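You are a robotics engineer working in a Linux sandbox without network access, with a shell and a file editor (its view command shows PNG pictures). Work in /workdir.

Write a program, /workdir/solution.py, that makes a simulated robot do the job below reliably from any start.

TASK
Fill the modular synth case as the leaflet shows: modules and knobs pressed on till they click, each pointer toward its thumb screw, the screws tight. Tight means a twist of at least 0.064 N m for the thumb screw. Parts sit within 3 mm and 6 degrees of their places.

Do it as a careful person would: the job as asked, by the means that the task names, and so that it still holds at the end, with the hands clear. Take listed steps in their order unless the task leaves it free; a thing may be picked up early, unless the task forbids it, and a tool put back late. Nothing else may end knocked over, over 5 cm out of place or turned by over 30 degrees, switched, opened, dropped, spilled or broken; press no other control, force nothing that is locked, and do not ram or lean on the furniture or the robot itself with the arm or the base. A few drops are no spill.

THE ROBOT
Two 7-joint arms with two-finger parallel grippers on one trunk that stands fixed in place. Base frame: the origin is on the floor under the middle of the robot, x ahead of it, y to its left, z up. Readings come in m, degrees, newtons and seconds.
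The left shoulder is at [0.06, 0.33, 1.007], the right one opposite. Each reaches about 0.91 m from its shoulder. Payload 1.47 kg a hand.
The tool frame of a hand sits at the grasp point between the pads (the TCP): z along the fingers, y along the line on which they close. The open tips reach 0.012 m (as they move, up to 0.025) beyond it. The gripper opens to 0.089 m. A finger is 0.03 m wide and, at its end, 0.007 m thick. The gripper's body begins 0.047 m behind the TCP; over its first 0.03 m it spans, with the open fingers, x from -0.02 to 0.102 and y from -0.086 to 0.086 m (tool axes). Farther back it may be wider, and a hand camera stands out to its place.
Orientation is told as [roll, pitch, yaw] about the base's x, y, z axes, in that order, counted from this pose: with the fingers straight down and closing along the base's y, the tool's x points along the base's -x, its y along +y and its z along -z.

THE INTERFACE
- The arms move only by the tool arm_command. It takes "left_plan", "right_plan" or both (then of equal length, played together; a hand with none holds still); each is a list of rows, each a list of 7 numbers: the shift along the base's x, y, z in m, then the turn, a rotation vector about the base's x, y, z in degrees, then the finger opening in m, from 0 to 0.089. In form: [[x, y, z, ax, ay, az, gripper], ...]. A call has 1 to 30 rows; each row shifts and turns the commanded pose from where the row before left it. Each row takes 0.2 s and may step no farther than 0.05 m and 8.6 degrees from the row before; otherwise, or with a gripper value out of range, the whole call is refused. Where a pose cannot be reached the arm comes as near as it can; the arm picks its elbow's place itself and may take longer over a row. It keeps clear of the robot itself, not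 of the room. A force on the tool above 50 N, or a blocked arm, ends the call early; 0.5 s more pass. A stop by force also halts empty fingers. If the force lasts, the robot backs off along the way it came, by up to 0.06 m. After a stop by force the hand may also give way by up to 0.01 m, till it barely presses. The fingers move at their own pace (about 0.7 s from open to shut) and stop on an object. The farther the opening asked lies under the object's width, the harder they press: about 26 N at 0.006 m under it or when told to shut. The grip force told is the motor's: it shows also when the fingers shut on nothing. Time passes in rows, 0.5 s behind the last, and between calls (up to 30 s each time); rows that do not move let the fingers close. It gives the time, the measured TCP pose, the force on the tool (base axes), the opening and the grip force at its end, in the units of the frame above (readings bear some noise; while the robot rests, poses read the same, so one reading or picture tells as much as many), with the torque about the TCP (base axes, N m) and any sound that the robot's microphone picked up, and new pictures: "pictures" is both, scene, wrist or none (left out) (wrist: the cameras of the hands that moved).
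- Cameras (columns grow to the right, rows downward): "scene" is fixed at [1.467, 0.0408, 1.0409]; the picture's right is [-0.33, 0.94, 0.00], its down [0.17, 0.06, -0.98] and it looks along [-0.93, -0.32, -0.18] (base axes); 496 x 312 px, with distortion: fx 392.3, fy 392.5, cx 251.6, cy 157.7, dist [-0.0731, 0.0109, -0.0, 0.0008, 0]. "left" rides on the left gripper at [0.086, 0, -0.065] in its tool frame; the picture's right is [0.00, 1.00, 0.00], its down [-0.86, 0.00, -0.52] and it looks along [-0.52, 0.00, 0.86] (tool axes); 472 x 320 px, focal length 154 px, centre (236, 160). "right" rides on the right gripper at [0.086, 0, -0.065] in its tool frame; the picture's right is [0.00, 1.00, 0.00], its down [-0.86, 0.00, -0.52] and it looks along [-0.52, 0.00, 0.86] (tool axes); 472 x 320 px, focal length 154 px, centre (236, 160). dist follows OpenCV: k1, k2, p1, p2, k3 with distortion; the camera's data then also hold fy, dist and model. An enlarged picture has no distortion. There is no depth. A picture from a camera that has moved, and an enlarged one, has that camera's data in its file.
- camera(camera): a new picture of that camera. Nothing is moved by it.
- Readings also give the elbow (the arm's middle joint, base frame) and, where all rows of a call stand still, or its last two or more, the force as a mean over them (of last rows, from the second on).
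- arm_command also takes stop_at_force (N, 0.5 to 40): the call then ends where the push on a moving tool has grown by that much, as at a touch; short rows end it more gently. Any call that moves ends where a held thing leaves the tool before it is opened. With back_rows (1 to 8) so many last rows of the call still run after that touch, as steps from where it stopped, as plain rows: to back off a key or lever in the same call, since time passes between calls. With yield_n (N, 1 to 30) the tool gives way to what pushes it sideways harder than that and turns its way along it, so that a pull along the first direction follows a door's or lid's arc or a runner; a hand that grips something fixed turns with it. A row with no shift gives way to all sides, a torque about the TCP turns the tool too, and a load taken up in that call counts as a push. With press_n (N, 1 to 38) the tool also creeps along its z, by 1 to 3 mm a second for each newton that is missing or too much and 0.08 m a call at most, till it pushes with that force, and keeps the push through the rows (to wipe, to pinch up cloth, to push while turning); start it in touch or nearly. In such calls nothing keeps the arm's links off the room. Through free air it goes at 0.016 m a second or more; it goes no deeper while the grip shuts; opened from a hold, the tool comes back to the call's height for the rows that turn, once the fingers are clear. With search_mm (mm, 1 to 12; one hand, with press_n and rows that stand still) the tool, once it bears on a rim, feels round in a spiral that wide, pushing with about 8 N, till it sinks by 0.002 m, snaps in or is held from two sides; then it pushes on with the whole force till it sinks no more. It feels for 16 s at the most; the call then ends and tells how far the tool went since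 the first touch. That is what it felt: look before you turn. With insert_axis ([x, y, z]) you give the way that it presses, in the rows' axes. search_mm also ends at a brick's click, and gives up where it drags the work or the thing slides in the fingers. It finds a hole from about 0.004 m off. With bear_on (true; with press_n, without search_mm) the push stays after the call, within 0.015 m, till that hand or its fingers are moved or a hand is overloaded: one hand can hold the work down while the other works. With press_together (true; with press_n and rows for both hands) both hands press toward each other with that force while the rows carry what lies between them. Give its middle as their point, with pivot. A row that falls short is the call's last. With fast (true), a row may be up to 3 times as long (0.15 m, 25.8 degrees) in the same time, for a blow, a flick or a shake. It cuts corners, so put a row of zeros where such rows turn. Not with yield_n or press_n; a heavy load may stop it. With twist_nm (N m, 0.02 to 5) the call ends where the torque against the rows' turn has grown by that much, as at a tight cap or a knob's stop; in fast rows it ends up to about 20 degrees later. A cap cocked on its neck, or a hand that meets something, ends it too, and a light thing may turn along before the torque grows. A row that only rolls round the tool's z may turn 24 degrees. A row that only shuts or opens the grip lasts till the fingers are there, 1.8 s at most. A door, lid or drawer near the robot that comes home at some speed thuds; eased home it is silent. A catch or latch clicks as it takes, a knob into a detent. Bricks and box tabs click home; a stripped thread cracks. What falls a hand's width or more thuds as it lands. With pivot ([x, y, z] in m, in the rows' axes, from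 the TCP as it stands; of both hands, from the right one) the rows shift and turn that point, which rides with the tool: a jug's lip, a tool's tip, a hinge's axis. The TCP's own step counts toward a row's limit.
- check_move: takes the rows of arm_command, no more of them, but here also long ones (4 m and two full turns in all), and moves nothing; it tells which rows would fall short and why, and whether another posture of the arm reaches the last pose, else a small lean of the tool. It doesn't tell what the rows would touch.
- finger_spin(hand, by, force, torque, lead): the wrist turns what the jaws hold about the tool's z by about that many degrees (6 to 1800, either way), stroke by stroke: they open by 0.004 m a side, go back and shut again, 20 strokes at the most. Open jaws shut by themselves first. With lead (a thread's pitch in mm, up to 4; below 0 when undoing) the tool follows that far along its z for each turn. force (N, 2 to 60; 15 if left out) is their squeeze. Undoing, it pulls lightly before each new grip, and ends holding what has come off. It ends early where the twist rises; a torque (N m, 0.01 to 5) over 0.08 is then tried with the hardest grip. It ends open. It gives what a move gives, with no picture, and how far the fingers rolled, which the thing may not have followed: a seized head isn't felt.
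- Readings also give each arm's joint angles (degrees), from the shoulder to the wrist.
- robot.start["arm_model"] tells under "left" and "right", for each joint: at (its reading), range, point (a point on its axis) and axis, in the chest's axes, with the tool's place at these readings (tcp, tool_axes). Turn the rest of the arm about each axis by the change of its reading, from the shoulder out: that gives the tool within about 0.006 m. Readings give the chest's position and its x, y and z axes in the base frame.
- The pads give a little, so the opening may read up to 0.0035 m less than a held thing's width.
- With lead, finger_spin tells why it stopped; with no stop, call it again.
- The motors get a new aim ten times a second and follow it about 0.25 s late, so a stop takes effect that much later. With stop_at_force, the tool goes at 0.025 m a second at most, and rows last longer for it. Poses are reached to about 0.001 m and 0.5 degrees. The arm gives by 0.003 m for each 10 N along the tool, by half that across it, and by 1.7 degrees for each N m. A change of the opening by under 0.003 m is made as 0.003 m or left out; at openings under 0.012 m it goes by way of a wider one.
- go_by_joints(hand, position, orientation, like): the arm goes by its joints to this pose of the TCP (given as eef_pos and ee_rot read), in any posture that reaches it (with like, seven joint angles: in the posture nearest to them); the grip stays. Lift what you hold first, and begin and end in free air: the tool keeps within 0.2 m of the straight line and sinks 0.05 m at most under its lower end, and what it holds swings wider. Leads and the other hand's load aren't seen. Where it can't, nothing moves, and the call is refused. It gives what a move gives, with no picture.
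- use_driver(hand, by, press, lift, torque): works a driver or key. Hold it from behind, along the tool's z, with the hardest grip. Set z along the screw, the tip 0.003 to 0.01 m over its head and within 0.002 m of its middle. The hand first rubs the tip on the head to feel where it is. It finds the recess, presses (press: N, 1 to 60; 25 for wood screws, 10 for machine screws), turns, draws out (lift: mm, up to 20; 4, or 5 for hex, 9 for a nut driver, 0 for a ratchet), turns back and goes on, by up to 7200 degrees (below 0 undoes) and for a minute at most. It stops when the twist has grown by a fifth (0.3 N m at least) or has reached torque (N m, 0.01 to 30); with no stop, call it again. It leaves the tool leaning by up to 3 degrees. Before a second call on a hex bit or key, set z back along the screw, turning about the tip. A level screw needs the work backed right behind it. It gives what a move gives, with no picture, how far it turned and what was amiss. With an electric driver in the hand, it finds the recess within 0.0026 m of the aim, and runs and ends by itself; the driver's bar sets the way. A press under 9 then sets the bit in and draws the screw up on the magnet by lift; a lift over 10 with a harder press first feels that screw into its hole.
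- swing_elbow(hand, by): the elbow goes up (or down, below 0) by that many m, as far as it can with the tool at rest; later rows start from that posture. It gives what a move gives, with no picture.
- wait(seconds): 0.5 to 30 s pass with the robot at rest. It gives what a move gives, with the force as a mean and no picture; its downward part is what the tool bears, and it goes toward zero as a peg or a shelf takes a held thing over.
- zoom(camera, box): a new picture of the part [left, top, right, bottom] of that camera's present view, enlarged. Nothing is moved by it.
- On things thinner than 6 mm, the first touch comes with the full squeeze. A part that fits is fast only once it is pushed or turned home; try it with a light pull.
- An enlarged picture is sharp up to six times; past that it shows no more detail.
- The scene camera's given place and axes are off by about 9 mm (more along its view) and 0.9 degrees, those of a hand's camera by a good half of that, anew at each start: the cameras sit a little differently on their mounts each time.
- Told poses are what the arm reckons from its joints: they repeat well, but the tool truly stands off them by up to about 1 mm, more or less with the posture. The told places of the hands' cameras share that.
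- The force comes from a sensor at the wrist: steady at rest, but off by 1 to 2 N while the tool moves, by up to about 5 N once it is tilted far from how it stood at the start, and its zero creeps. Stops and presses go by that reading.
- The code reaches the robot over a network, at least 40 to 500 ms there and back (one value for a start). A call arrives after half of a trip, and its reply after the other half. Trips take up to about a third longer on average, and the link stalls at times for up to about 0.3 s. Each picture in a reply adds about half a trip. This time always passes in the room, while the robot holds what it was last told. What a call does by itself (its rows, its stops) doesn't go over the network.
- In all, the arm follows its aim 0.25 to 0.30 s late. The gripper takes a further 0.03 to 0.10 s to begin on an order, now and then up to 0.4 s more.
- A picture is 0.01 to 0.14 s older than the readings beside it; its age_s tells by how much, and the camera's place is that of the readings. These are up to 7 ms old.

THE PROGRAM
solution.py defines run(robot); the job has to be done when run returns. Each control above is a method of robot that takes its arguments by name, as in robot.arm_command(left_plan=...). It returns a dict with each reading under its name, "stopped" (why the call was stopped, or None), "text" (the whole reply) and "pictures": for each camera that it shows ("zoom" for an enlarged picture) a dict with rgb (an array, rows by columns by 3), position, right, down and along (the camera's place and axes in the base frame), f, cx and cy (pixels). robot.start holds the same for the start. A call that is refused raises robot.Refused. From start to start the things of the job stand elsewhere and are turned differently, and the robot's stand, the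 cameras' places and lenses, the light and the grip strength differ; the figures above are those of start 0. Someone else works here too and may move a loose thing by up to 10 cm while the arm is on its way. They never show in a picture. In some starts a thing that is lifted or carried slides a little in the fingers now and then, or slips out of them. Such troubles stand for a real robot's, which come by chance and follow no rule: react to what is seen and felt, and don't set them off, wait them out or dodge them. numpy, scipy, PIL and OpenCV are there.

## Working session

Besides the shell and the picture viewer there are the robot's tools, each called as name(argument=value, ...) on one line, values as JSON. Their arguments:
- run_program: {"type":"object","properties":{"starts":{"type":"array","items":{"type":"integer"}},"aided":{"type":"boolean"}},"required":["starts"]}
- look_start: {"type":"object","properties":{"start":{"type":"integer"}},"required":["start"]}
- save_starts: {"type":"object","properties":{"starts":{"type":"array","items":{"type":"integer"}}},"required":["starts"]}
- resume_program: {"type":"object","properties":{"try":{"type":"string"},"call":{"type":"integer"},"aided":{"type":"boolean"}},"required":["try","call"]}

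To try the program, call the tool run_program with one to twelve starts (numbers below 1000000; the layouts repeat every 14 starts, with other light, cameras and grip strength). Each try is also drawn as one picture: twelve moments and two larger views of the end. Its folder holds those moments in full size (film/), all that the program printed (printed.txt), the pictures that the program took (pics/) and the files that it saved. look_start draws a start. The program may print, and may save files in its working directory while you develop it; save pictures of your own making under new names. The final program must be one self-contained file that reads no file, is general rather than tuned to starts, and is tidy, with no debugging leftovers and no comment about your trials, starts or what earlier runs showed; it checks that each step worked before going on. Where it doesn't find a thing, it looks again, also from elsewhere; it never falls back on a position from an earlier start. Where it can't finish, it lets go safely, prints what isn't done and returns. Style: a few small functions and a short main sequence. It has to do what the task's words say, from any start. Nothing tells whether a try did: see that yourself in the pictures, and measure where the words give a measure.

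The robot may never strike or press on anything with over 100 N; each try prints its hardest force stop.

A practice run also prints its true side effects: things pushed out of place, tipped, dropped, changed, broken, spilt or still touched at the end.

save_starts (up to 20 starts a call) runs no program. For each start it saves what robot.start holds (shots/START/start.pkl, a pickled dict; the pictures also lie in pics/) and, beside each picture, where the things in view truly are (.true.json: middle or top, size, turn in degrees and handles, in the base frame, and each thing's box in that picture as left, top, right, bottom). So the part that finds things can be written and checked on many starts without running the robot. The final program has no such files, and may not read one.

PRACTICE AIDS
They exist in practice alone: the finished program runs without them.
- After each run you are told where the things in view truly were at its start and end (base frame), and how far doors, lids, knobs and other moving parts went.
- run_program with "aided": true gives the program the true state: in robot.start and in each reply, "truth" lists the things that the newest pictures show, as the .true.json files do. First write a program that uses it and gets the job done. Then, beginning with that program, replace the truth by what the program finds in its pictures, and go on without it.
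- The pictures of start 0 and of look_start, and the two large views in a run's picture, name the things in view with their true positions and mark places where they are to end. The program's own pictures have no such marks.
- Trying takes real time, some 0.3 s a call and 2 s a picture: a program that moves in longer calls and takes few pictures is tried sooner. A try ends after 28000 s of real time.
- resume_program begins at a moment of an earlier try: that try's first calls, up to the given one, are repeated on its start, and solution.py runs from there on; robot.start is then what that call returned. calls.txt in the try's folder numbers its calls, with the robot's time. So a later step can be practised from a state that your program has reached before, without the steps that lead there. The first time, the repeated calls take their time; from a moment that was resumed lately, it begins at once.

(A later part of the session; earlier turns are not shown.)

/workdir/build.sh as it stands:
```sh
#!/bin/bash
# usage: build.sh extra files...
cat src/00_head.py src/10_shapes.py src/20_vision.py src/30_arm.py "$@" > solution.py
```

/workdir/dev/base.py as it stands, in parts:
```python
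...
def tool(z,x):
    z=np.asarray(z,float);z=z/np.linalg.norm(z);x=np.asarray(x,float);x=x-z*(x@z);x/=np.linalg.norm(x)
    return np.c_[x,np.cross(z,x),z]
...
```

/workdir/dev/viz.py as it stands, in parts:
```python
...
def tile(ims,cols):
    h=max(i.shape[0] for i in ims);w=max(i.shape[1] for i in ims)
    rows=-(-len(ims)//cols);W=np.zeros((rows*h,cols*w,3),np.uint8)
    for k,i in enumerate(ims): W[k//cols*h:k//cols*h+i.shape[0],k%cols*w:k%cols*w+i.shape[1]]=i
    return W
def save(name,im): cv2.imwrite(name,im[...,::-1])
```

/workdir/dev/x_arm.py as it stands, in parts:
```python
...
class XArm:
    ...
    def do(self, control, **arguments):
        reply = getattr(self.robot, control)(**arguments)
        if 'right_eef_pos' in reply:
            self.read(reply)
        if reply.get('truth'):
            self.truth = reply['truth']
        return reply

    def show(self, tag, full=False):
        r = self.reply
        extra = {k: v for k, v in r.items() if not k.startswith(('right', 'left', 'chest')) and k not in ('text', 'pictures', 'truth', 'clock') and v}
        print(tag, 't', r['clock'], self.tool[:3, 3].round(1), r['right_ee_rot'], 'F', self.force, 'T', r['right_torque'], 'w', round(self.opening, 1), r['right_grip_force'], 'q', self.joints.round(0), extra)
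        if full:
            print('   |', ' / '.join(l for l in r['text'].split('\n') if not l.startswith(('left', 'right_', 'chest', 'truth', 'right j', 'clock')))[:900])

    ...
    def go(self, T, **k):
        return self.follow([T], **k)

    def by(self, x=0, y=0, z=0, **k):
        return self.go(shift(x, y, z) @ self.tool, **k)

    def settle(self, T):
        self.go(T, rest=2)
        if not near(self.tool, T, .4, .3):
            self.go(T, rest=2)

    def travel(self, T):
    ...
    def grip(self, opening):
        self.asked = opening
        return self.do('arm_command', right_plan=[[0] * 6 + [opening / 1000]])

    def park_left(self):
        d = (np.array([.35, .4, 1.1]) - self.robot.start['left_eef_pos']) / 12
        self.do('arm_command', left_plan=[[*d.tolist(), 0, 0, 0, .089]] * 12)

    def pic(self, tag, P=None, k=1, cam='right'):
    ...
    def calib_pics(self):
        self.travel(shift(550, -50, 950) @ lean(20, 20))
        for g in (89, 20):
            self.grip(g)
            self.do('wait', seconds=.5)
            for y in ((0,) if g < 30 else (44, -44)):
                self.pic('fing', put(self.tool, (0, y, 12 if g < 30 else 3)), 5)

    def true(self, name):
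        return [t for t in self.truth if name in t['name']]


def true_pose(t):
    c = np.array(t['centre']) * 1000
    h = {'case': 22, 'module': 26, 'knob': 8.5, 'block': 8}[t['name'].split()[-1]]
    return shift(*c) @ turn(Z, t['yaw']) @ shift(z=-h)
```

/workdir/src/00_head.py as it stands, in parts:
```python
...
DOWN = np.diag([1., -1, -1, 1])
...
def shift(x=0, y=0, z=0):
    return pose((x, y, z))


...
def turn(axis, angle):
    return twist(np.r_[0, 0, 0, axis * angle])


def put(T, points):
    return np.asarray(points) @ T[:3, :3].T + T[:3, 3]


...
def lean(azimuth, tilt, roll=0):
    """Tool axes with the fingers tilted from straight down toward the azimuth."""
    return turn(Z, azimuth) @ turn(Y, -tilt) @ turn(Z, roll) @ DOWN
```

run_program(starts=[4], aided=true)

```text
start 4: the program ran to its end; ended at 51 s after 30 calls; force stops 0; side effects: none; picture: runs/007_start4/film.png
truly, at the start (base frame, m): modular synth case middle [0.701, -0.111, 0.752], turned -88.0 degrees; oscillator module middle [0.571, -0.017, 0.756], turned -7.0 degrees; noise module middle [0.87, -0.128, 0.75], turned -143.0 degrees; filter module middle [0.455, -0.067, 0.756], turned -179.0 degrees; thumb screw middle [0.416, -0.309, 0.738], turned 3.0 degrees; thumb screw middle [0.444, -0.227, 0.738], turned 63.0 degrees; thumb screw middle [0.594, -0.159, 0.738], turned -13.0 degrees; blue knob middle [0.555, -0.234, 0.738], turned -62.0 degrees; red knob middle [0.601, -0.246, 0.738], turned -94.0 degrees; screw block middle [0.525, -0.172, 0.738], turned 180.0 degrees; modular synth leaflet middle [0.69, -0.384, 0.863], turned 180.0 degrees
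truly, at the end (base frame, m): modular synth case middle [0.701, -0.051, 0.752], turned -88.0 degrees; oscillator module middle [0.571, -0.017, 0.756], turned -7.0 degrees; noise module middle [0.87, -0.128, 0.75], turned -143.0 degrees; filter module middle [0.455, -0.067, 0.756], turned -179.0 degrees; thumb screw middle [0.416, -0.309, 0.738], turned 3.0 degrees; thumb screw middle [0.444, -0.227, 0.738], turned 63.0 degrees; thumb screw middle [0.594, -0.159, 0.738], turned -13.0 degrees; blue knob middle [0.555, -0.234, 0.738], turned -62.0 degrees; red knob middle [0.601, -0.246, 0.738], turned -94.0 degrees; screw block middle [0.525, -0.172, 0.738], turned 180.0 degrees; modular synth leaflet middle [0.69, -0.384, 0.863], turned 180.0 degrees; scrap tray middle [1.025, -0.175, 0.742], turned 180.0 degrees; thumb nut middle [1.118, -0.049, 0.842], turned 180.0 degrees
2.  31.] {}
   | 
lifted t 39.4 [701.  -96.  781.8] [0.4, 0.0, -177.7] F [  0.    0.1 -15. ] T [0.25, 0.06, 0.0] w 4.1 26.1 q [  4.  59.  29.  63. -28.  64.  30.] {}
   | 
moved t 42.6 [700.1 -24.9 782.3] [0.3, -0.3, -177.7] F [  0.3  -0.1 -15. ] T [0.25, 0.04, 0.01] w 4.1 26.4 q [ 14.  68.  28.  46. -27.  71.  33.] {}
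down t 44.4 [700.4 -25.5 768.3] [0.3, -0.3, -177.7] F [  0.2  -0.1 -14.4] T [0.26, 0.05, 0.0] w 4.1 26.8 q [ 14.  69.  27.  46. -27.  70.  33.] {}
dragged t 46.5 [701.  -36.3 767.7] [0.3, -0.3, -177.7] F [  0.4  -0.2 -14.8] T [0.24, 0.05, 0.0] w 4.1 25.9 q [ 12.  67.  27.  50. -27.  69.  32.] {}
[{'name': 'modular synth case', 'centre': [0.701, -0.051, 0.752], 'size': [0.238, 0.138, 0.044], 'yaw': -88.0, 'tilt': 0, 'foot_top_z': [0.73, 0.774]}, {'name': 'oscillator module', 'centre': [0.571, -0.017, 0.756], 'size': [0.06, 0.128, 0.052], 'yaw': -7.0, 'tilt': 0, 'foot_top_z': [0.73, 0.782]}, {'name': 'noise module', 'centre': [0.87, -0.128, 0.75], 'size': [0.04, 0.128, 0.052], 'yaw': -143.0, 'tilt': 85, 'foot_top_z': [0.728, 0.771]}, {'name': 'filter module', 'centre': [0.455, -0.067, 0.756], 'size': [0.05, 0.128, 0.052], 'yaw': -179.0, 'tilt': 0, 'foot_top_z': [0.73, 0.782]}, {'name': 'thumb screw', 'centre': [0.416, -0.309, 0.738], 'size': [0.016, 0.016, 0.021], 'yaw': 3.0, 'tilt': 90, 'foot_top_z': [0.73, 0.746]}, {'name': 'thumb screw', 'centre': [0.444, -0.227, 0.738], 'size': [0.016, 0.016, 0.021], 'yaw': 63.0, 'tilt': 90, 'foot_top_z': [0.73, 0.746]}, {'name': 'thumb screw', 'centre': [0.594, -0.159, 0.738], 'size': [0.016, 0.016, 0.021], 'yaw': -13.0, 'tilt': 90, 'foot_top_z': [0.73, 0.746]}, {'name': 'blue knob', 'centre': [0.555, -0.234, 0.738], 'size': [0.02, 0.02, 0.017], 'yaw': -62.0, 'tilt': 0, 'foot_top_z': [0.73, 0.747]}, {'name': 'red knob', 'centre': [0.601, -0.246, 0.738], 'size': [0.02, 0.02, 0.017], 'yaw': -94.0, 'tilt': 0, 'foot_top_z': [0.73, 0.747]}, {'name': 'screw block', 'centre': [0.525, -0.172, 0.738], 'size': [0.108, 0.036, 0.016], 'yaw': 180.0, 'tilt': 0, 'foot_top_z': [0.73, 0.746]}, {'name': 'modular synth leaflet', 'centre': [0.69, -0.384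, 0.863], 'size': [0.42, 0.193, 0.265], 'yaw': 180.0, 'tilt': 0, 'foot_top_z': [0.73, 0.995]}, {'name': 'scrap tray', 'centre': [1.025, -0.175, 0.742], 'size': [0.09, 0.135, 0.025], 'yaw': 180.0, 'tilt': 0, 'foot_top_z': [0.73, 0.755]}, {'name': 'thumb nut', 'centre': [1.118, -0.049, 0.842], 'size': [0.02, 0.019, 0.013], 'yaw': 180.0, 'tilt': 0, 'foot_top_z': [0.835, 0.848]}]
```

```bash
cd /workdir; cat runs/007_start4/printed.txt | cut -c1-400; ls runs/007_start4/pics
```

```text
over divider t 27.4 [700.7 -96.1 795.6] [-0.1, 0.1, -178.1] F [0.2 0.  0.1] T [0.0, 0.04, 0.0] w 29.6 0.0 q [  3.  58.  30.  64. -28.  65.  31.] {}
touch divider t 30.9 [701.  -95.8 789.1] [-0.1, 0.0, -178.0] F [ 0.1 -0.4  0.7] T [0.05, 0.05, 0.02] w 0.0 22.4 q [  3.  59.  30.  63. -28.  65.  31.] {'stopped': "stopped in row 4 (right hand): the force on the tool changed by as much as was asked; the commanded pose now lies on the row's line, as far along as the tool got", 'stopped in row 4 (right hand)': "the force on the tool changed by as mu
   | stopped in row 4 (right hand): the force on the tool changed by as much as was asked; the commanded pose now lies on the row's line, as far along as the tool got
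down t 35.5 [700.1 -95.3 765.8] [0.2, 0.0, -177.8] F [ 0.2 -0.2  0. ] T [0.03, 0.04, 0.01] w 24.8 0.1 q [  4.  60.  29.  64. -29.  62.  31.] {}
   | 
gripped t 36.7 [700.3 -95.5 766.2] [0.2, 0.0, -177.6] F [0.3 0.  0.3] T [0.0, 0.08, 0.13] w 4.1 26.4 q [  4.  60.  29.  64. -29.  62.  31.] {}
   | 
lifted t 39.4 [701.  -96.  781.8] [0.4, 0.0, -177.7] F [  0.    0.1 -15. ] T [0.25, 0.06, 0.0] w 4.1 26.1 q [  4.  59.  29.  63. -28.  64.  30.] {}
   | 
moved t 42.6 [700.1 -24.9 782.3] [0.3, -0.3, -177.7] F [  0.3  -0.1 -15. ] T [0.25, 0.04, 0.01] w 4.1 26.4 q [ 14.  68.  28.  46. -27.  71.  33.] {}
down t 44.4 [700.4 -25.5 768.3] [0.3, -0.3, -177.7] F [  0.2  -0.1 -14.4] T [0.26, 0.05, 0.0] w 4.1 26.8 q [ 14.  69.  27.  46. -27.  70.  33.] {}
dragged t 46.5 [701.  -36.3 767.7] [0.3, -0.3, -177.7] F [  0.4  -0.2 -14.8] T [0.24, 0.05, 0.0] w 4.1 25.9 q [ 12.  67.  27.  50. -27.  69.  32.] {}
[{'name': 'modular synth case', 'centre': [0.701, -0.051, 0.752], 'size': [0.238, 0.138, 0.044], 'yaw': -88.0, 'tilt': 0, 'foot_top_z': [0.73, 0.774]}, {'name': 'oscillator module', 'centre': [0.571, -0.017, 0.756], 'size': [0.06, 0.128, 0.052], 'yaw': -7.0, 'tilt': 0, 'foot_top_z': [0.73, 0.782]}, {'name': 'noise module', 'centre': [0.87, -0.128, 0.75], 'size': [0.04, 0.128, 0.052], 'yaw': -143.0
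000_left.json
000_left.png
000_right.json
000_right.png
000_scene.json
000_scene.png
008_zoom.json
008_zoom.png
009_zoom.json
009_zoom.png
013_zoom.json
013_zoom.png
019_zoom.json
019_zoom.png
029_zoom.json
029_zoom.png
037_zoom.json
037_zoom.png
```

View /workdir/runs/007_start4/film.png

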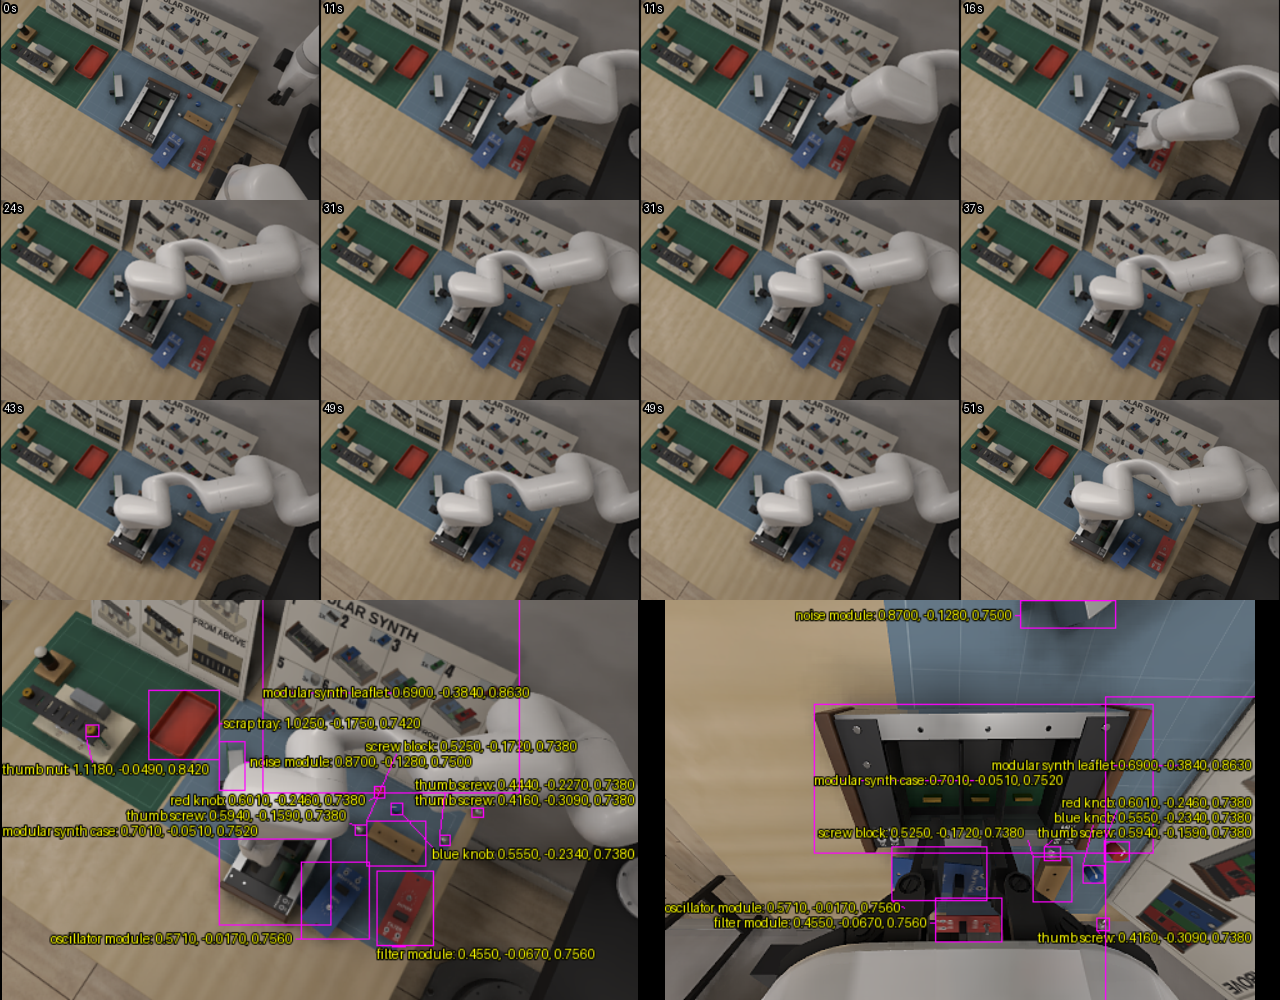

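```bash
cd /workdir; sed -i "s/if not k.startswith(('right', 'left', 'chest'))/if not k.startswith(('right', 'left', 'chest', 'stopped in'))/; s/extra = {k: v for/extra = {k: str(v)[:110] for/" dev/x_arm.py
cat > dev/e5.py <<'EOF'


def run(robot):
    a = XArm(robot)
    a.park_left()
    C = true_pose(a.true('case')[0])
    M = true_pose(a.true('osc')[0])
    F = true_pose(a.true('filter')[0])
    a.by(z=-20)
    a.calib_pics()
    a.grip(30)
    # y grip, camera on the shaft's side
    H = shift(0, -20, 59) @ turn(Z, 0) @ DOWN
    G = M @ H
    a.travel(shift(z=80) @ G)
    a.settle(shift(z=20) @ G)
    a.pic('osc', put(M, (0, 0, 30)), 1.8)
    a.settle(G)
    a.show('at handle')
    a.grip(0)
    a.show('gripped')
    a.by(z=100, rest=3)
    a.show('lifted')
    a.pic('held osc', put(a.tool @ inv(H), (0, 0, 30)), 1.5)
    P = C @ shift(-45.72, 0, 8) @ H
    a.travel(shift(z=70) @ P)
    a.settle(shift(z=35) @ P)
    a.pic('over', put(a.tool @ inv(H), (0, 0, 30)), 1.2)
    for dx, dy in ((0, 0), (1.5, 0), (3, 0), (-2, 0), (0, 1.5), (0, 3), (0, -2), (0, 5)):
        T = C @ shift(-45.72 + dx, dy, 8) @ H
        a.settle(shift(z=35) @ T)
        a.go(shift(z=-1) @ T, pace=3, stop_at_force=5)
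        a.show(f'offset {dx} {dy}: {(inv(P) @ a.tool)[:3, 3]}')
        a.go(shift(z=35) @ T, pace=10)
    a.settle(shift(z=35) @ P)
    a.go(shift(z=10) @ P, pace=5, rest=2)
    for i in range(16):
        a.by(z=-1.2, rest=3)
        a.show(f'push {a.tool[2, 3] - P[2, 3]:.1f}', True)
        if a.force[2] > 36:
            break
    a.by(z=5, rest=3)
    a.show('back')
    a.pic('in', put(a.tool @ inv(H), (0, 0, 30)), 1.2)
    for i in range(3):
        a.by(z=1.5, rest=3)
        a.show(f'pull {a.tool[2, 3] - P[2, 3]:.1f}', True)
        if a.force[2] < -5:
            break
    a.go(P, rest=2)
    a.grip(30)
    a.by(z=50, rest=2)
    a.pic('done', put(C, (-45, 0, 40)), 1.5)
EOF
./build.sh dev/x_arm.py dev/e5.py
```

```text
(no output)
```

run_program(starts=[4], aided=true)

```text
start 4: the program ran to its end; ended at 134 s after 85 calls; force stops 0; side effects: none; picture: runs/008_start4/film.png
truly, at the start (base frame, m): modular synth case middle [0.701, -0.111, 0.752], turned -88.0 degrees; oscillator module middle [0.571, -0.017, 0.756], turned -7.0 degrees; noise module middle [0.87, -0.128, 0.75], turned -143.0 degrees; filter module middle [0.455, -0.067, 0.756], turned -179.0 degrees; thumb screw middle [0.416, -0.309, 0.738], turned 3.0 degrees; thumb screw middle [0.444, -0.227, 0.738], turned 63.0 degrees; thumb screw middle [0.594, -0.159, 0.738], turned -13.0 degrees; blue knob middle [0.555, -0.234, 0.738], turned -62.0 degrees; red knob middle [0.601, -0.246, 0.738], turned -94.0 degrees; screw block middle [0.525, -0.172, 0.738], turned 180.0 degrees; modular synth leaflet middle [0.69, -0.384, 0.863], turned 180.0 degrees
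truly, at the end (base frame, m): modular synth case middle [0.701, -0.111, 0.752], turned -88.0 degrees; oscillator module middle [0.699, -0.066, 0.764], turned -88.0 degrees; noise module middle [0.87, -0.128, 0.75], turned -143.0 degrees; filter module middle [0.455, -0.067, 0.756], turned -179.0 degrees; thumb screw middle [0.416, -0.309, 0.738], turned 3.0 degrees; thumb screw middle [0.444, -0.227, 0.738], turned 63.0 degrees; thumb screw middle [0.594, -0.159, 0.738], turned -13.0 degrees; blue knob middle [0.555, -0.234, 0.738], turned -62.0 degrees; red knob middle [0.601, -0.246, 0.738], turned -94.0 degrees; screw block middle [0.525, -0.172, 0.738], turned 180.0 degrees; modular synth leaflet middle [0.69, -0.384, 0.863], turned 180.0 degrees; scrap tray middle [1.025, -0.175, 0.742], turned 180.0 degrees; thumb nut middle [1.118, -0.049, 0.842], turned 180.0 degrees
118.] {}
   | 
push 7.3 t 104.5 [679.  -66.1 804.3] [0.1, 0.0, 92.1] F [-1.4 -1.1  4.9] T [-0.03, 0.11, 0.0] w 12.1 27.7 q [ 13.  52.  16.  68. -14.  62. 118.] {}
   | 
push 6.5 t 106.2 [679.1 -66.2 803.5] [0.2, 0.0, 92.1] F [-1.6 -1.3  5.5] T [-0.02, 0.14, 0.0] w 12.1 27.5 q [ 13.  52.  16.  68. -14.  62. 118.] {}
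   | 
push 6.4 t 107.8 [679.1 -66.2 803.4] [0.2, 0.0, 92.1] F [-1.9 -1.5  6.4] T [-0.03, 0.17, 0.01] w 12.1 28.6 q [ 13.  52.  16.  68. -14.  62. 118.] {}
   | 
push 6.1 t 109.5 [679.3 -66.1 803.1] [0.2, 0.0, 92.1] F [-2.7 -1.9  7.8] T [-0.05, 0.22, 0.0] w 12.1 28.0 q [ 13.  52.  16.  68. -14.  62. 118.] {}
   | 
push 5.8 t 111.1 [679.5 -66.2 802.8] [0.2, 0.0, 92.1] F [-3.2 -2.1  9. ] T [-0.09, 0.3, 0.0] w 12.1 28.1 q [ 13.  52.  16.  68. -14.  62. 118.] {}
   | 
push 5.5 t 112.7 [679.6 -66.2 802.5] [0.2, 0.0, 92.1] F [-3.9 -2.5 10.2] T [-0.08, 0.3, 0.01] w 12.1 27.9 q [ 13.  53.  16.  68. -14.  62. 118.] {}
   | 
push 5.1 t 114.3 [679.3 -66.2 802.1] [0.3, 0.0, 92.1] F [-4.7 -2.9 11.4] T [-0.11, 0.35, 0.01] w 12.1 28.0 q [ 13.  53.  16.  67. -14.  62. 118.] {}
   | 
push 4.8 t 116.0 [679.4 -66.1 801.8] [0.3, 0.0, 92.1] F [-5.3 -3.1 12.7] T [-0.14, 0.41, 0.0] w 12.1 27.5 q [ 13.  53.  16.  67. -14.  62. 118.] {}
   | 
push 4.4 t 117.6 [680.1 -66.1 801.4] [0.3, 0.1, 92.1] F [-6.1 -3.5 14. ] T [-0.15, 0.43, 0.01] w 12.1 27.8 q [ 13.  53.  16.  67. -14.  62. 118.] {}
   | 
push 1.5 t 119.2 [679.7 -66.  798.5] [0.1, 0.0, 92.1] F [-5.9 -3.5 12.1] T [-0.07, 0.25, 0.0] w 12.1 28.3 q [ 13.  53.  16.  68. -14.  61. 118.] {'heard': 'snap'}
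   | heard: snap
push 1.3 t 120.8 [679.7 -66.  798.3] [0.1, 0.0, 92.1] F [-7.  -3.8 13.5] T [-0.1, 0.24, 0.0] w 12.1 27.7 q [ 13.  53.  16.  68. -14.  61. 118.] {}
   | 
push 1.1 t 122.5 [679.5 -66.4 798.1] [0.0, 0.0, 92.1] F [-8.5 -4.2 14.6] T [-0.13, 0.21, -0.01] w 12.1 27.7 q [ 13.  53.  16.  68. -14.  61. 118.] {}
   | 
back t 124.1 [679.5 -66.5 798.1] [0.0, 0.0, 92.1] F [-4.4 -2.5  8. ] T [-0.06, 0.08, -0.01] w 12.1 28.3 q [ 13.  53.  16.  68. -14.  61. 118.] {}
pull 1.1 t 126.2 [679.5 -66.5 798.1] [0.0, 0.0, 92.1] F [-2.4 -1.7  5. ] T [-0.03, 0.1, 0.01] w 12.1 27.5 q [ 13.  53.  16.  68. -14.  61. 118.] {}
   | 
pull 1.1 t 127.8 [679.5 -66.5 798.1] [0.1, 0.0, 92.1] F [-1.7 -1.3  3.6] T [-0.01, 0.05, 0.01] w 12.1 28.6 q [ 13.  53.  16.  68. -14.  61. 118.] {}
   | 
pull 1.1 t 129.4 [679.5 -66.5 798.1] [0.1, -0.1, 92.2] F [ 0.2 -0.3  0.4] T [0.03, 0.0, 0.0] w 12.1 28.0 q [ 13.  53.  16.  68. -14.  61. 118.] {}
   |
```

```bash
cd /workdir; cat runs/008_start4/printed.txt | grep -v '^   | $' | cut -c1-330
```

```text
at handle t 30.1 [568.7 -37.3 788.8] [0.1, 0.1, 173.0] F [0.2 0.  0.1] T [0.0, 0.02, 0.0] w 29.6 0.0 q [  1.  41.  34.  98. -28.  50.  55.] {}
gripped t 31.6 [568.  -36.  789.7] [0.1, 0.1, 173.0] F [ 0.1  0.1 -0.2] T [0.0, 0.01, 0.01] w 12.1 28.6 q [  1.  40.  34.  98. -28.  51.  55.] {}
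lifted t 33.6 [568.  -36.4 889.1] [0.1, 0.0, 173.0] F [ 0.1 -0.1 -1.5] T [-0.01, 0.03, 0.01] w 12.1 28.3 q [ -2.  32.  40.  94. -23.  62.  51.] {}
offset 0 0: [ 0.59  0.14 -7.4 ] t 46.7 [679.3 -66.6 804.4] [0.2, -0.3, 92.0] F [ 0.6  0.3 -2.1] T [0.08, 0.01, 0.01] w 12.1 27.6 q [ 11.  53.  20.  68. -17.  62. 119.] {'stopped': 'stopped in row 12 (right hand): the force on the tool changed by as much as was asked; the commanded pose now '}
offset 1.5 0: [ 0.78  0.34 -7.9 ] t 54.1 [679.1 -66.8 804.9] [0.0, -0.5, 91.9] F [-0.2  2.4 -1.7] T [0.13, 0.08, 0.03] w 12.1 27.8 q [ 11.  52.  19.  69. -17.  62. 119.] {'stopped': 'stopped in row 12 (right hand): the force on the tool changed by as much as was asked; the commanded pose now '}
offset 3 0: [  3.61  -0.26 -28.1 ] t 60.1 [679.8 -69.6 825.1] [0.5, 0.0, 92.2] F [ 0.1 -0.3 -1.2] T [0.03, 0.01, 0.0] w 12.1 27.7 q [ 11.  51.  19.  66. -16.  65. 118.] {'stopped': 'stopped in row 4 (right hand): the force on the tool changed by as much as was asked; the commanded pose now l'}
offset -2 0: [ -2.08  -0.76 -27.7 ] t 65.8 [680.1 -63.9 824.7] [-0.1, -0.1, 91.9] F [ 0.1 -0.2  0.1] T [0.06, 0.06, 0.02] w 12.1 27.8 q [ 12.  51.  18.  67. -16.  64. 119.] {'stopped': 'stopped in row 5 (right hand): the force on the tool changed by as much as was asked; the commanded pose now l'}
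offset 0 1.5: [ -0.97  -1.12 -29.  ] t 71.4 [680.5 -65.  826. ] [0.0, -0.1, 92.0] F [-0.1 -0.1 -1.2] T [0.02, 0.02, 0.01] w 12.1 27.6 q [ 12.  51.  18.  66. -16.  65. 118.] {'stopped': 'stopped in row 4 (right hand): the force on the tool changed by as much as was asked; the commanded pose now l'}
offset 0 3: [  0.39  -2.87 -29.5 ] t 77.0 [682.3 -66.3 826.5] [-0.6, 0.2, 92.0] F [ 0.3 -0.2 -1.2] T [0.04, 0.06, 0.01] w 12.1 27.7 q [ 12.  51.  18.  67. -16.  64. 119.] {'stopped': 'stopped in row 5 (right hand): the force on the tool changed by as much as was asked; the commanded pose now l'}
offset 0 -2: [ 0.16  1.02 -7.1 ] t 84.1 [678.4 -66.2 804.1] [-0.3, 0.0, 91.9] F [ 2.3  0.4 -2.7] T [0.05, -0.09, 0.0] w 12.1 27.9 q [ 12.  52.  17.  69. -15.  61. 119.] {'stopped': 'stopped in row 12 (right hand): the force on the tool changed by as much as was asked; the commanded pose now '}
offset 0 5: [ -0.51  -5.7  -29.8 ] t 90.1 [685.1 -65.3 826.8] [-0.2, 0.2, 92.3] F [ 0.2 -0.6  0.3] T [0.02, -0.06, -0.03] w 12.1 27.6 q [ 13.  52.  17.  65. -15.  65. 118.] {'stopped': 'stopped in row 5 (right hand): the force on the tool changed by as much as was asked; the commanded pose now l'}
push 9.9 t 98.1 [679.2 -66.5 806.9] [0.1, 0.0, 92.1] F [ 0.1 -0.6 -0.4] T [0.0, 0.06, 0.0] w 12.1 28.1 q [ 13.  52.  16.  68. -14.  62. 118.] {}
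push 8.7 t 99.7 [679.1 -66.2 805.7] [0.2, 0.0, 92.1] F [-0.6 -0.9  2.1] T [0.0, 0.08, 0.01] w 12.1 28.2 q [ 13.  52.  16.  68. -14.  62. 118.] {}
push 8.2 t 101.3 [679.1 -66.2 805.2] [0.1, -0.1, 92.1] F [-0.3 -0.9  3. ] T [0.02, 0.1, 0.01] w 12.1 27.8 q [ 13.  52.  16.  68. -14.  62. 118.] {}
push 7.9 t 102.9 [679.  -66.3 804.9] [0.1, -0.1, 92.1] F [-0.6 -1.   3.5] T [0.03, 0.09, 0.01] w 12.1 27.9 q [ 13.  52.  16.  68. -14.  62. 118.] {}
push 7.3 t 104.5 [679.  -66.1 804.3] [0.1, 0.0, 92.1] F [-1.4 -1.1  4.9] T [-0.03, 0.11, 0.0] w 12.1 27.7 q [ 13.  52.  16.  68. -14.  62. 118.] {}
push 6.5 t 106.2 [679.1 -66.2 803.5] [0.2, 0.0, 92.1] F [-1.6 -1.3  5.5] T [-0.02, 0.14, 0.0] w 12.1 27.5 q [ 13.  52.  16.  68. -14.  62. 118.] {}
push 6.4 t 107.8 [679.1 -66.2 803.4] [0.2, 0.0, 92.1] F [-1.9 -1.5  6.4] T [-0.03, 0.17, 0.01] w 12.1 28.6 q [ 13.  52.  16.  68. -14.  62. 118.] {}
push 6.1 t 109.5 [679.3 -66.1 803.1] [0.2, 0.0, 92.1] F [-2.7 -1.9  7.8] T [-0.05, 0.22, 0.0] w 12.1 28.0 q [ 13.  52.  16.  68. -14.  62. 118.] {}
push 5.8 t 111.1 [679.5 -66.2 802.8] [0.2, 0.0, 92.1] F [-3.2 -2.1  9. ] T [-0.09, 0.3, 0.0] w 12.1 28.1 q [ 13.  52.  16.  68. -14.  62. 118.] {}
push 5.5 t 112.7 [679.6 -66.2 802.5] [0.2, 0.0, 92.1] F [-3.9 -2.5 10.2] T [-0.08, 0.3, 0.01] w 12.1 27.9 q [ 13.  53.  16.  68. -14.  62. 118.] {}
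push 5.1 t 114.3 [679.3 -66.2 802.1] [0.3, 0.0, 92.1] F [-4.7 -2.9 11.4] T [-0.11, 0.35, 0.01] w 12.1 28.0 q [ 13.  53.  16.  67. -14.  62. 118.] {}
push 4.8 t 116.0 [679.4 -66.1 801.8] [0.3, 0.0, 92.1] F [-5.3 -3.1 12.7] T [-0.14, 0.41, 0.0] w 12.1 27.5 q [ 13.  53.  16.  67. -14.  62. 118.] {}
push 4.4 t 117.6 [680.1 -66.1 801.4] [0.3, 0.1, 92.1] F [-6.1 -3.5 14. ] T [-0.15, 0.43, 0.01] w 12.1 27.8 q [ 13.  53.  16.  67. -14.  62. 118.] {}
push 1.5 t 119.2 [679.7 -66.  798.5] [0.1, 0.0, 92.1] F [-5.9 -3.5 12.1] T [-0.07, 0.25, 0.0] w 12.1 28.3 q [ 13.  53.  16.  68. -14.  61. 118.] {'heard': 'snap'}
   | heard: snap
push 1.3 t 120.8 [679.7 -66.  798.3] [0.1, 0.0, 92.1] F [-7.  -3.8 13.5] T [-0.1, 0.24, 0.0] w 12.1 27.7 q [ 13.  53.  16.  68. -14.  61. 118.] {}
push 1.1 t 122.5 [679.5 -66.4 798.1] [0.0, 0.0, 92.1] F [-8.5 -4.2 14.6] T [-0.13, 0.21, -0.01] w 12.1 27.7 q [ 13.  53.  16.  68. -14.  61. 118.] {}
back t 124.1 [679.5 -66.5 798.1] [0.0, 0.0, 92.1] F [-4.4 -2.5  8. ] T [-0.06, 0.08, -0.01] w 12.1 28.3 q [ 13.  53.  16.  68. -14.  61. 118.] {}
pull 1.1 t 126.2 [679.5 -66.5 798.1] [0.0, 0.0, 92.1] F [-2.4 -1.7  5. ] T [-0.03, 0.1, 0.01] w 12.1 27.5 q [ 13.  53.  16.  68. -14.  61. 118.] {}
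pull 1.1 t 127.8 [679.5 -66.5 798.1] [0.1, 0.0, 92.1] F [-1.7 -1.3  3.6] T [-0.01, 0.05, 0.01] w 12.1 28.6 q [ 13.  53.  16.  68. -14.  61. 118.] {}
pull 1.1 t 129.4 [679.5 -66.5 798.1] [0.1, -0.1, 92.2] F [ 0.2 -0.3  0.4] T [0.03, 0.0, 0.0] w 12.1 28.0 q [ 13.  53.  16.  68. -14.  61. 118.] {}
```

```bash
cd /workdir; tail -3 runs/008_start4/calls.txt
cat > dev/e6.py <<'EOF'


def run(robot):
    a = XArm(robot)
    a.asked = 30
    C = shift(701, -111, 730) @ turn(Z, -88)
    F = shift(455, -67, 730) @ turn(Z, -179)
    a.by(z=60)
    a.grip(42)
    H = shift(0, -12, 42) @ lean(90, 35) @ shift(z=-25.2)
    G = F @ H
    a.travel(shift(z=100) @ G)
    a.settle(shift(z=25) @ G)
    a.pic('filter', put(F, (0, 0, 30)), 1.8)
    a.settle(G)
    a.show('at handle')
    a.grip(0)
    a.show('gripped')
    a.by(z=100, rest=3)
    a.show('lifted')
    a.pic('held filter', put(a.tool @ inv(H), (0, 0, 30)), 1.5)
    P = C @ shift(50.8, 0, 8) @ H
    a.travel(shift(z=70) @ P)
    a.settle(shift(z=35) @ P)
    a.pic('over', put(a.tool @ inv(H), (0, 0, 30)), 1.2)
    T = C @ shift(50.8 - 2.5, 2.5, 8) @ H
    a.settle(shift(z=33) @ T)
    a.show('before')
    a.go(a.tool, rest=1, press_n=22, search_mm=5, insert_axis=[0, 0, -1])
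    a.show(f'search {put(inv(C), (a.tool @ inv(H))[:3, 3])}', True)
    a.do('wait', seconds=.5)
    a.show('rest')
    a.go(a.tool, rest=8, press_n=22, insert_axis=[0, 0, -1])
    a.show(f'press {put(inv(C), (a.tool @ inv(H))[:3, 3])}', True)
    a.do('wait', seconds=.5)
    a.show('rest')
    a.pic('in', put(a.tool @ inv(H), (0, 0, 30)), 1.2)
    for i in range(5):
        a.by(z=1.5, rest=3)
        a.show(f'pull {a.tool[2, 3] - P[2, 3]:.1f}', True)
        if a.force[2] < -5:
            break
    a.grip(34)
    a.by(z=80, rest=2)
    a.pic('done', put(C, (0, 0, 40)), 1.5)
    # the screw
    S = shift(594, -159, 738) @ turn(Z, 167) @ shift(2.5, 0, 0) @ turn(Y, -90)
    H = inv(S) @ shift(*put(S, (0, 0, 0))) @ turn(Z, 167) @ shift(-15, 0, -8 + 2.9) @ lean(0, 10, 180) @ shift(z=-25.3)
    G = S @ H
    a.grip(26)
    a.travel(shift(z=100) @ G)
    a.settle(shift(z=25) @ G)
    a.pic('screw', S[:3, 3], 5)
    a.settle(shift(z=5) @ G)
    a.go(shift(z=-3) @ G, pace=1.5, stop_at_force=3)
    a.show(f'table {a.tool[2, 3] - G[2, 3]:.1f}', True)
    a.do('wait', seconds=.5)
    a.show('rest')
    a.grip(0)
    a.show('gripped')
    H = inv(S) @ a.tool
    a.by(z=100, rest=3)
    a.show('lifted')
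    a.pic('held screw', put(a.tool, (0, 0, 20)), 6)
    S1 = shift(525, -172, 746) @ turn(Z, -90) @ turn(Y, 6)
    # spin the screw's frame so that the tool leans toward -y
    P = min((S1 @ turn(Z, r) @ H for r in range(0, 360, 90)), key=lambda P: norm(P[:3, 2] - lean(-90, 74)[:3, 2]))
    print(P)
    a.travel(shift(z=110) @ P)
    a.show('above')
    a.settle(shift(z=14) @ P)
    a.show('above')
    a.pic('screw over block', (525, -172, 750), 3)
    a.pic('screw over block scene', (525, -140, 760), 4, 'scene')
    a.go(shift(z=1) @ P, pace=1.5, stop_at_force=3)
    a.show(f'block {a.tool[2, 3] - P[2, 3]:.1f}', True)
    a.pic('screw in block', (525, -172, 750), 5)
    a.grip(26)
    a.do('wait', seconds=.5)
    a.pic('screw released', (525, -172, 750), 5)
    a.by(z=100, rest=2)
    a.pic('screw released', (525, -172, 750), 5)
EOF
./build.sh dev/x_arm.py dev/e6.py
```

```text
83 132.1 s arm_command
84 133.7 s arm_command
85 134.0 s zoom
```

resume_program(try="008_start4", call=84, aided=true)

```text
start 4: the program crashed; ended at 210 s after 46 calls; force stops 0; side effects: module screw3 is still touched; picture: runs/009_start4/film.png
truly, at the start (base frame, m): modular synth case middle [0.701, -0.111, 0.752], turned -88.0 degrees; oscillator module middle [0.571, -0.017, 0.756], turned -7.0 degrees; noise module middle [0.87, -0.128, 0.75], turned -143.0 degrees; filter module middle [0.455, -0.067, 0.756], turned -179.0 degrees; thumb screw middle [0.416, -0.309, 0.738], turned 3.0 degrees; thumb screw middle [0.444, -0.227, 0.738], turned 63.0 degrees; thumb screw middle [0.594, -0.159, 0.738], turned -13.0 degrees; blue knob middle [0.555, -0.234, 0.738], turned -62.0 degrees; red knob middle [0.601, -0.246, 0.738], turned -94.0 degrees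; screw block middle [0.525, -0.172, 0.738], turned 180.0 degrees; modular synth leaflet middle [0.69, -0.384, 0.863], turned 180.0 degrees
truly, at the end (base frame, m): modular synth case middle [0.701, -0.111, 0.752], turned -88.0 degrees; oscillator module middle [0.699, -0.066, 0.764], turned -88.0 degrees; noise module middle [0.87, -0.128, 0.75], turned -143.0 degrees; filter module middle [0.703, -0.162, 0.764], turned -88.0 degrees; thumb screw middle [0.416, -0.309, 0.738], turned 3.0 degrees; thumb screw middle [0.444, -0.227, 0.738], turned 63.0 degrees; thumb screw middle [0.525, -0.172, 0.762], turned 86.0 degrees; blue knob middle [0.555, -0.234, 0.738], turned -62.0 degrees; red knob middle [0.601, -0.246, 0.738], turned -94.0 degrees; screw block middle [0.525, -0.172, 0.738], turned 180.0 degrees; modular synth leaflet middle [0.69, -0.384, 0.863], turned 180.0 degrees
.1] F [-7.6 -4.6 17.2] T [0.15, 0.21, 0.21] w 26.0 28.0 q [ 14.  34.  -4. 109. -77.   4.  85.] {}
   | 
pull -1.0 t 176.7 [ 677.1 -162.3  799.6] [0.6, 36.6, -178.1] F [-7.  -4.1 14.5] T [0.17, 0.24, 0.1] w 26.0 27.9 q [ 14.  34.  -4. 109. -77.   4.  85.] {}
   | 
pull -1.0 t 178.3 [ 677.1 -162.3  799.6] [0.6, 36.5, -178.1] F [-5.9 -3.4 13.1] T [0.13, 0.31, 0.06] w 26.0 27.9 q [ 14.  34.  -4. 109. -76.   4.  85.] {}
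   | 
pull -1.0 t 179.9 [ 677.1 -162.3  799.6] [0.6, 36.5, -178.1] F [-4.4 -2.9  9.7] T [0.16, 0.06, 0.14] w 26.0 28.0 q [ 14.  34.  -4. 109. -76.   4.  84.] {}
   | 
table -0.4 t 196.8 [ 609.9 -163.1  757.4] [-0.1, -10.0, 167.4] F [ 0.3  0.2 -0.1] T [-0.02, 0.02, 0.01] w 26.4 0.0 q [ -4.  45.  24.  91. -15.  57.  37.] {'stopped': 'stopped in row 5 (right hand): the force on the tool changed by as much as was asked; the commanded pose now l'}
   | stopped in row 5 (right hand): the force on the tool changed by as much as was asked; the commanded pose now lies on the row's line, as far along as the tool got
rest t 198.1 [ 609.9 -162.9  757.5] [-0.1, -10.0, 167.4] F [ 0.2  0.1 -0.2] T [0.0, 0.02, 0.0] w 26.4 0.0 q [ -4.  45.  24.  91. -15.  57.  37.] {}
gripped t 199.3 [ 610.  -163.   757.6] [-0.1, -10.0, 167.4] F [ 0.1 -0.1 -0.1] T [-0.01, 0.01, 0.0] w 16.0 28.1 q [ -4.  45.  24.  91. -15.  57.  37.] {}
lifted t 201.3 [ 610.5 -163.2  857.2] [0.1, -9.9, 167.4] F [ 0.2  0.2 -0.4] T [-0.03, 0.03, 0.01] w 16.0 27.5 q [ -5.  36.  26.  88. -11.  68.  35.] {}
[[   0.01   -1.      0.    524.7 ]
 [  -0.28   -0.     -0.96 -154.49]
 [   0.96    0.01   -0.28  766.93]
 [   0.      0.      0.      1.  ]]
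above t 206.4 [ 525.  -153.9  877.1] [1.0, 74.0, 91.2] F [ 1.4 -3.5 -1.1] T [0.0, 0.05, -0.17] w 16.0 28.2 q [ 45.  50.  -2.  78. -47. 110. 142.] {}
above t 209.6 [ 524.9 -154.6  780.6] [1.4, 73.9, 91.0] F [ 1.3 -3.2 -1.2] T [-0.01, 0.04, -0.16] w 16.0 27.8 q [ 45.  62.  -3.  73. -45. 105. 146.] {}
Traceback (most recent call last):
  File "solution.py", line 549, in run
    a.pic('screw over block scene', (525, -140, 760), 4, 'scene')
    ~~~~~^^^^^^^^^^^^^^^^^^^^^^^^^^^^^^^^^^^^^^^^^^^^^^^^^^^^^^^^
  File "solution.py", line 446, in pic
    c = self.robot.start['pictures']['scene']
        ~~~~~~~~~~~~~~~~~~~~~~~~~~~~^^^^^^^^^
KeyError: 'scene'
```

```bash
cd /workdir; cat runs/009_start4/printed.txt | grep -v '^   | $' | cut -c1-500
```

```text
at handle t 145.1 [454.4 -40.7 791.9] [0.2, 35.0, 91.1] F [ 0.8 -1.7 -0.3] T [0.18, 0.1, -0.04] w 42.3 0.0 q [ 36.  37.  13.  97. -31.  77. 153.] {}
gripped t 146.3 [454.4 -40.6 791.9] [0.2, 35.0, 91.1] F [ 0.9 -1.4 -0.3] T [0.17, 0.1, -0.04] w 26.0 27.9 q [ 36.  37.  13.  97. -32.  77. 153.] {}
lifted t 148.3 [454.2 -40.4 891.9] [-0.1, 34.9, 91.0] F [ 0.8 -1.8 -1.5] T [0.21, 0.11, -0.06] w 26.0 27.0 q [ 36.  28.  14.  93. -28.  88. 148.] {}
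before t 159.5 [ 678.4 -160.2  833.6] [0.0, 35.0, -177.8] F [ 0.1 -1.2 -0.2] T [0.13, 0.11, 0.12] w 26.0 27.8 q [  5.  30.   7. 111. -63.   9.  68.] {}
search [51.13  1.77  7.89] t 166.2 [ 677.1 -162.   800.1] [0.9, 35.9, -177.9] F [ 0.4 -1.6  0.6] T [0.11, 0.1, 0.12] w 26.0 27.3 q [ 12.  34.  -2. 109. -74.   6.  82.] {'stopped': 'stopped in row 2 (right hand): it sank and bears again, or is held from two sides; the commanded pose is now t', 'the right tool went since the first touch': '[-0.0014, -0.0018, -0.027]', 'heard': 'snap'}
   | the right tool went since the first touch: [-0.0014, -0.0018, -0.027] / heard: snap / stopped in row 2 (right hand): it sank and bears again, or is held from two sides; the commanded pose is now the measured one
rest t 167.5 [ 677.2 -162.   800.1] [0.8, 35.8, -177.9] F [ 0.6 -1.5  0.8] T [0.07, 0.11, 0.12] w 26.0 27.5 q [ 12.  34.  -2. 109. -74.   6.  81.] {}
press [51.03  2.31  7.77] t 170.1 [ 677.  -162.2  799.7] [0.6, 36.5, -178.0] F [-10.4  -5.3  21.6] T [0.14, 0.19, 0.13] w 26.0 28.1 q [ 14.  34.  -4. 109. -76.   4.  84.] {}
rest t 171.4 [ 677.1 -162.3  799.7] [0.6, 36.5, -178.0] F [-10.5  -5.2  21.6] T [0.13, 0.19, 0.1] w 26.0 28.2 q [ 14.  34.  -4. 109. -76.   4.  85.] {}
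pull -1.0 t 173.4 [ 677.  -162.3  799.6] [0.6, 36.6, -178.1] F [-8.7 -4.9 19.1] T [0.17, 0.25, 0.12] w 26.0 27.8 q [ 14.  34.  -4. 109. -77.   4.  85.] {}
pull -1.0 t 175.1 [ 677.  -162.3  799.6] [0.6, 36.7, -178.1] F [-7.6 -4.6 17.2] T [0.15, 0.21, 0.21] w 26.0 28.0 q [ 14.  34.  -4. 109. -77.   4.  85.] {}
pull -1.0 t 176.7 [ 677.1 -162.3  799.6] [0.6, 36.6, -178.1] F [-7.  -4.1 14.5] T [0.17, 0.24, 0.1] w 26.0 27.9 q [ 14.  34.  -4. 109. -77.   4.  85.] {}
pull -1.0 t 178.3 [ 677.1 -162.3  799.6] [0.6, 36.5, -178.1] F [-5.9 -3.4 13.1] T [0.13, 0.31, 0.06] w 26.0 27.9 q [ 14.  34.  -4. 109. -76.   4.  85.] {}
pull -1.0 t 179.9 [ 677.1 -162.3  799.6] [0.6, 36.5, -178.1] F [-4.4 -2.9  9.7] T [0.16, 0.06, 0.14] w 26.0 28.0 q [ 14.  34.  -4. 109. -76.   4.  84.] {}
table -0.4 t 196.8 [ 609.9 -163.1  757.4] [-0.1, -10.0, 167.4] F [ 0.3  0.2 -0.1] T [-0.02, 0.02, 0.01] w 26.4 0.0 q [ -4.  45.  24.  91. -15.  57.  37.] {'stopped': 'stopped in row 5 (right hand): the force on the tool changed by as much as was asked; the commanded pose now l'}
   | stopped in row 5 (right hand): the force on the tool changed by as much as was asked; the commanded pose now lies on the row's line, as far along as the tool got
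rest t 198.1 [ 609.9 -162.9  757.5] [-0.1, -10.0, 167.4] F [ 0.2  0.1 -0.2] T [0.0, 0.02, 0.0] w 26.4 0.0 q [ -4.  45.  24.  91. -15.  57.  37.] {}
gripped t 199.3 [ 610.  -163.   757.6] [-0.1, -10.0, 167.4] F [ 0.1 -0.1 -0.1] T [-0.01, 0.01, 0.0] w 16.0 28.1 q [ -4.  45.  24.  91. -15.  57.  37.] {}
lifted t 201.3 [ 610.5 -163.2  857.2] [0.1, -9.9, 167.4] F [ 0.2  0.2 -0.4] T [-0.03, 0.03, 0.01] w 16.0 27.5 q [ -5.  36.  26.  88. -11.  68.  35.] {}
[[   0.01   -1.      0.    524.7 ]
 [  -0.28   -0.     -0.96 -154.49]
 [   0.96    0.01   -0.28  766.93]
 [   0.      0.      0.      1.  ]]
above t 206.4 [ 525.  -153.9  877.1] [1.0, 74.0, 91.2] F [ 1.4 -3.5 -1.1] T [0.0, 0.05, -0.17] w 16.0 28.2 q [ 45.  50.  -2.  78. -47. 110. 142.] {}
above t 209.6 [ 524.9 -154.6  780.6] [1.4, 73.9, 91.0] F [ 1.3 -3.2 -1.2] T [-0.01, 0.04, -0.16] w 16.0 27.8 q [ 45.  62.  -3.  73. -45. 105. 146.] {}
Traceback (most recent call last):
  File "solution.py", line 549, in run
    a.pic('screw over block scene', (525, -140, 760), 4, 'scene')
    ~~~~~^^^^^^^^^^^^^^^^^^^^^^^^^^^^^^^^^^^^^^^^^^^^^^^^^^^^^^^^
  File "solution.py", line 446, in pic
    c = self.robot.start['pictures']['scene']
        ~~~~~~~~~~~~~~~~~~~~~~~~~~~~^^^^^^^^^
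KeyError: 'scene'
```

```bash
cd /workdir; tail -3 runs/009_start4/calls.txt; python - <<'EOF'
import pickle,sys
sys.path.insert(0,'dev')
from viz import *
L=pickle.load(open('runs/008_start4/log.pkl','rb'))[3:]+pickle.load(open('runs/009_start4/log.pkl','rb'))
print([(l['tag'],l['rgb'].shape) for l in L])
save('pics/a.png',tile([cv2.resize(l['rgb'],(472,320)) for l in L if l['tag'] not in ('done',)][:12],3))
EOF
```

```text
128 208.2 s arm_command
129 209.6 s arm_command
130 209.9 s zoom
[('osc', (320, 472, 3)), ('held osc', (320, 472, 3)), ('over', (320, 472, 3)), ('in', (320, 472, 3)), ('done', (320, 472, 3)), ('filter', (320, 472, 3)), ('held filter', (320, 472, 3)), ('over', (320, 472, 3)), ('in', (320, 472, 3)), ('done', (320, 472, 3)), ('screw', (320, 472, 3)), ('held screw', (320, 472, 3)), ('screw over block', (320, 472, 3))]
```

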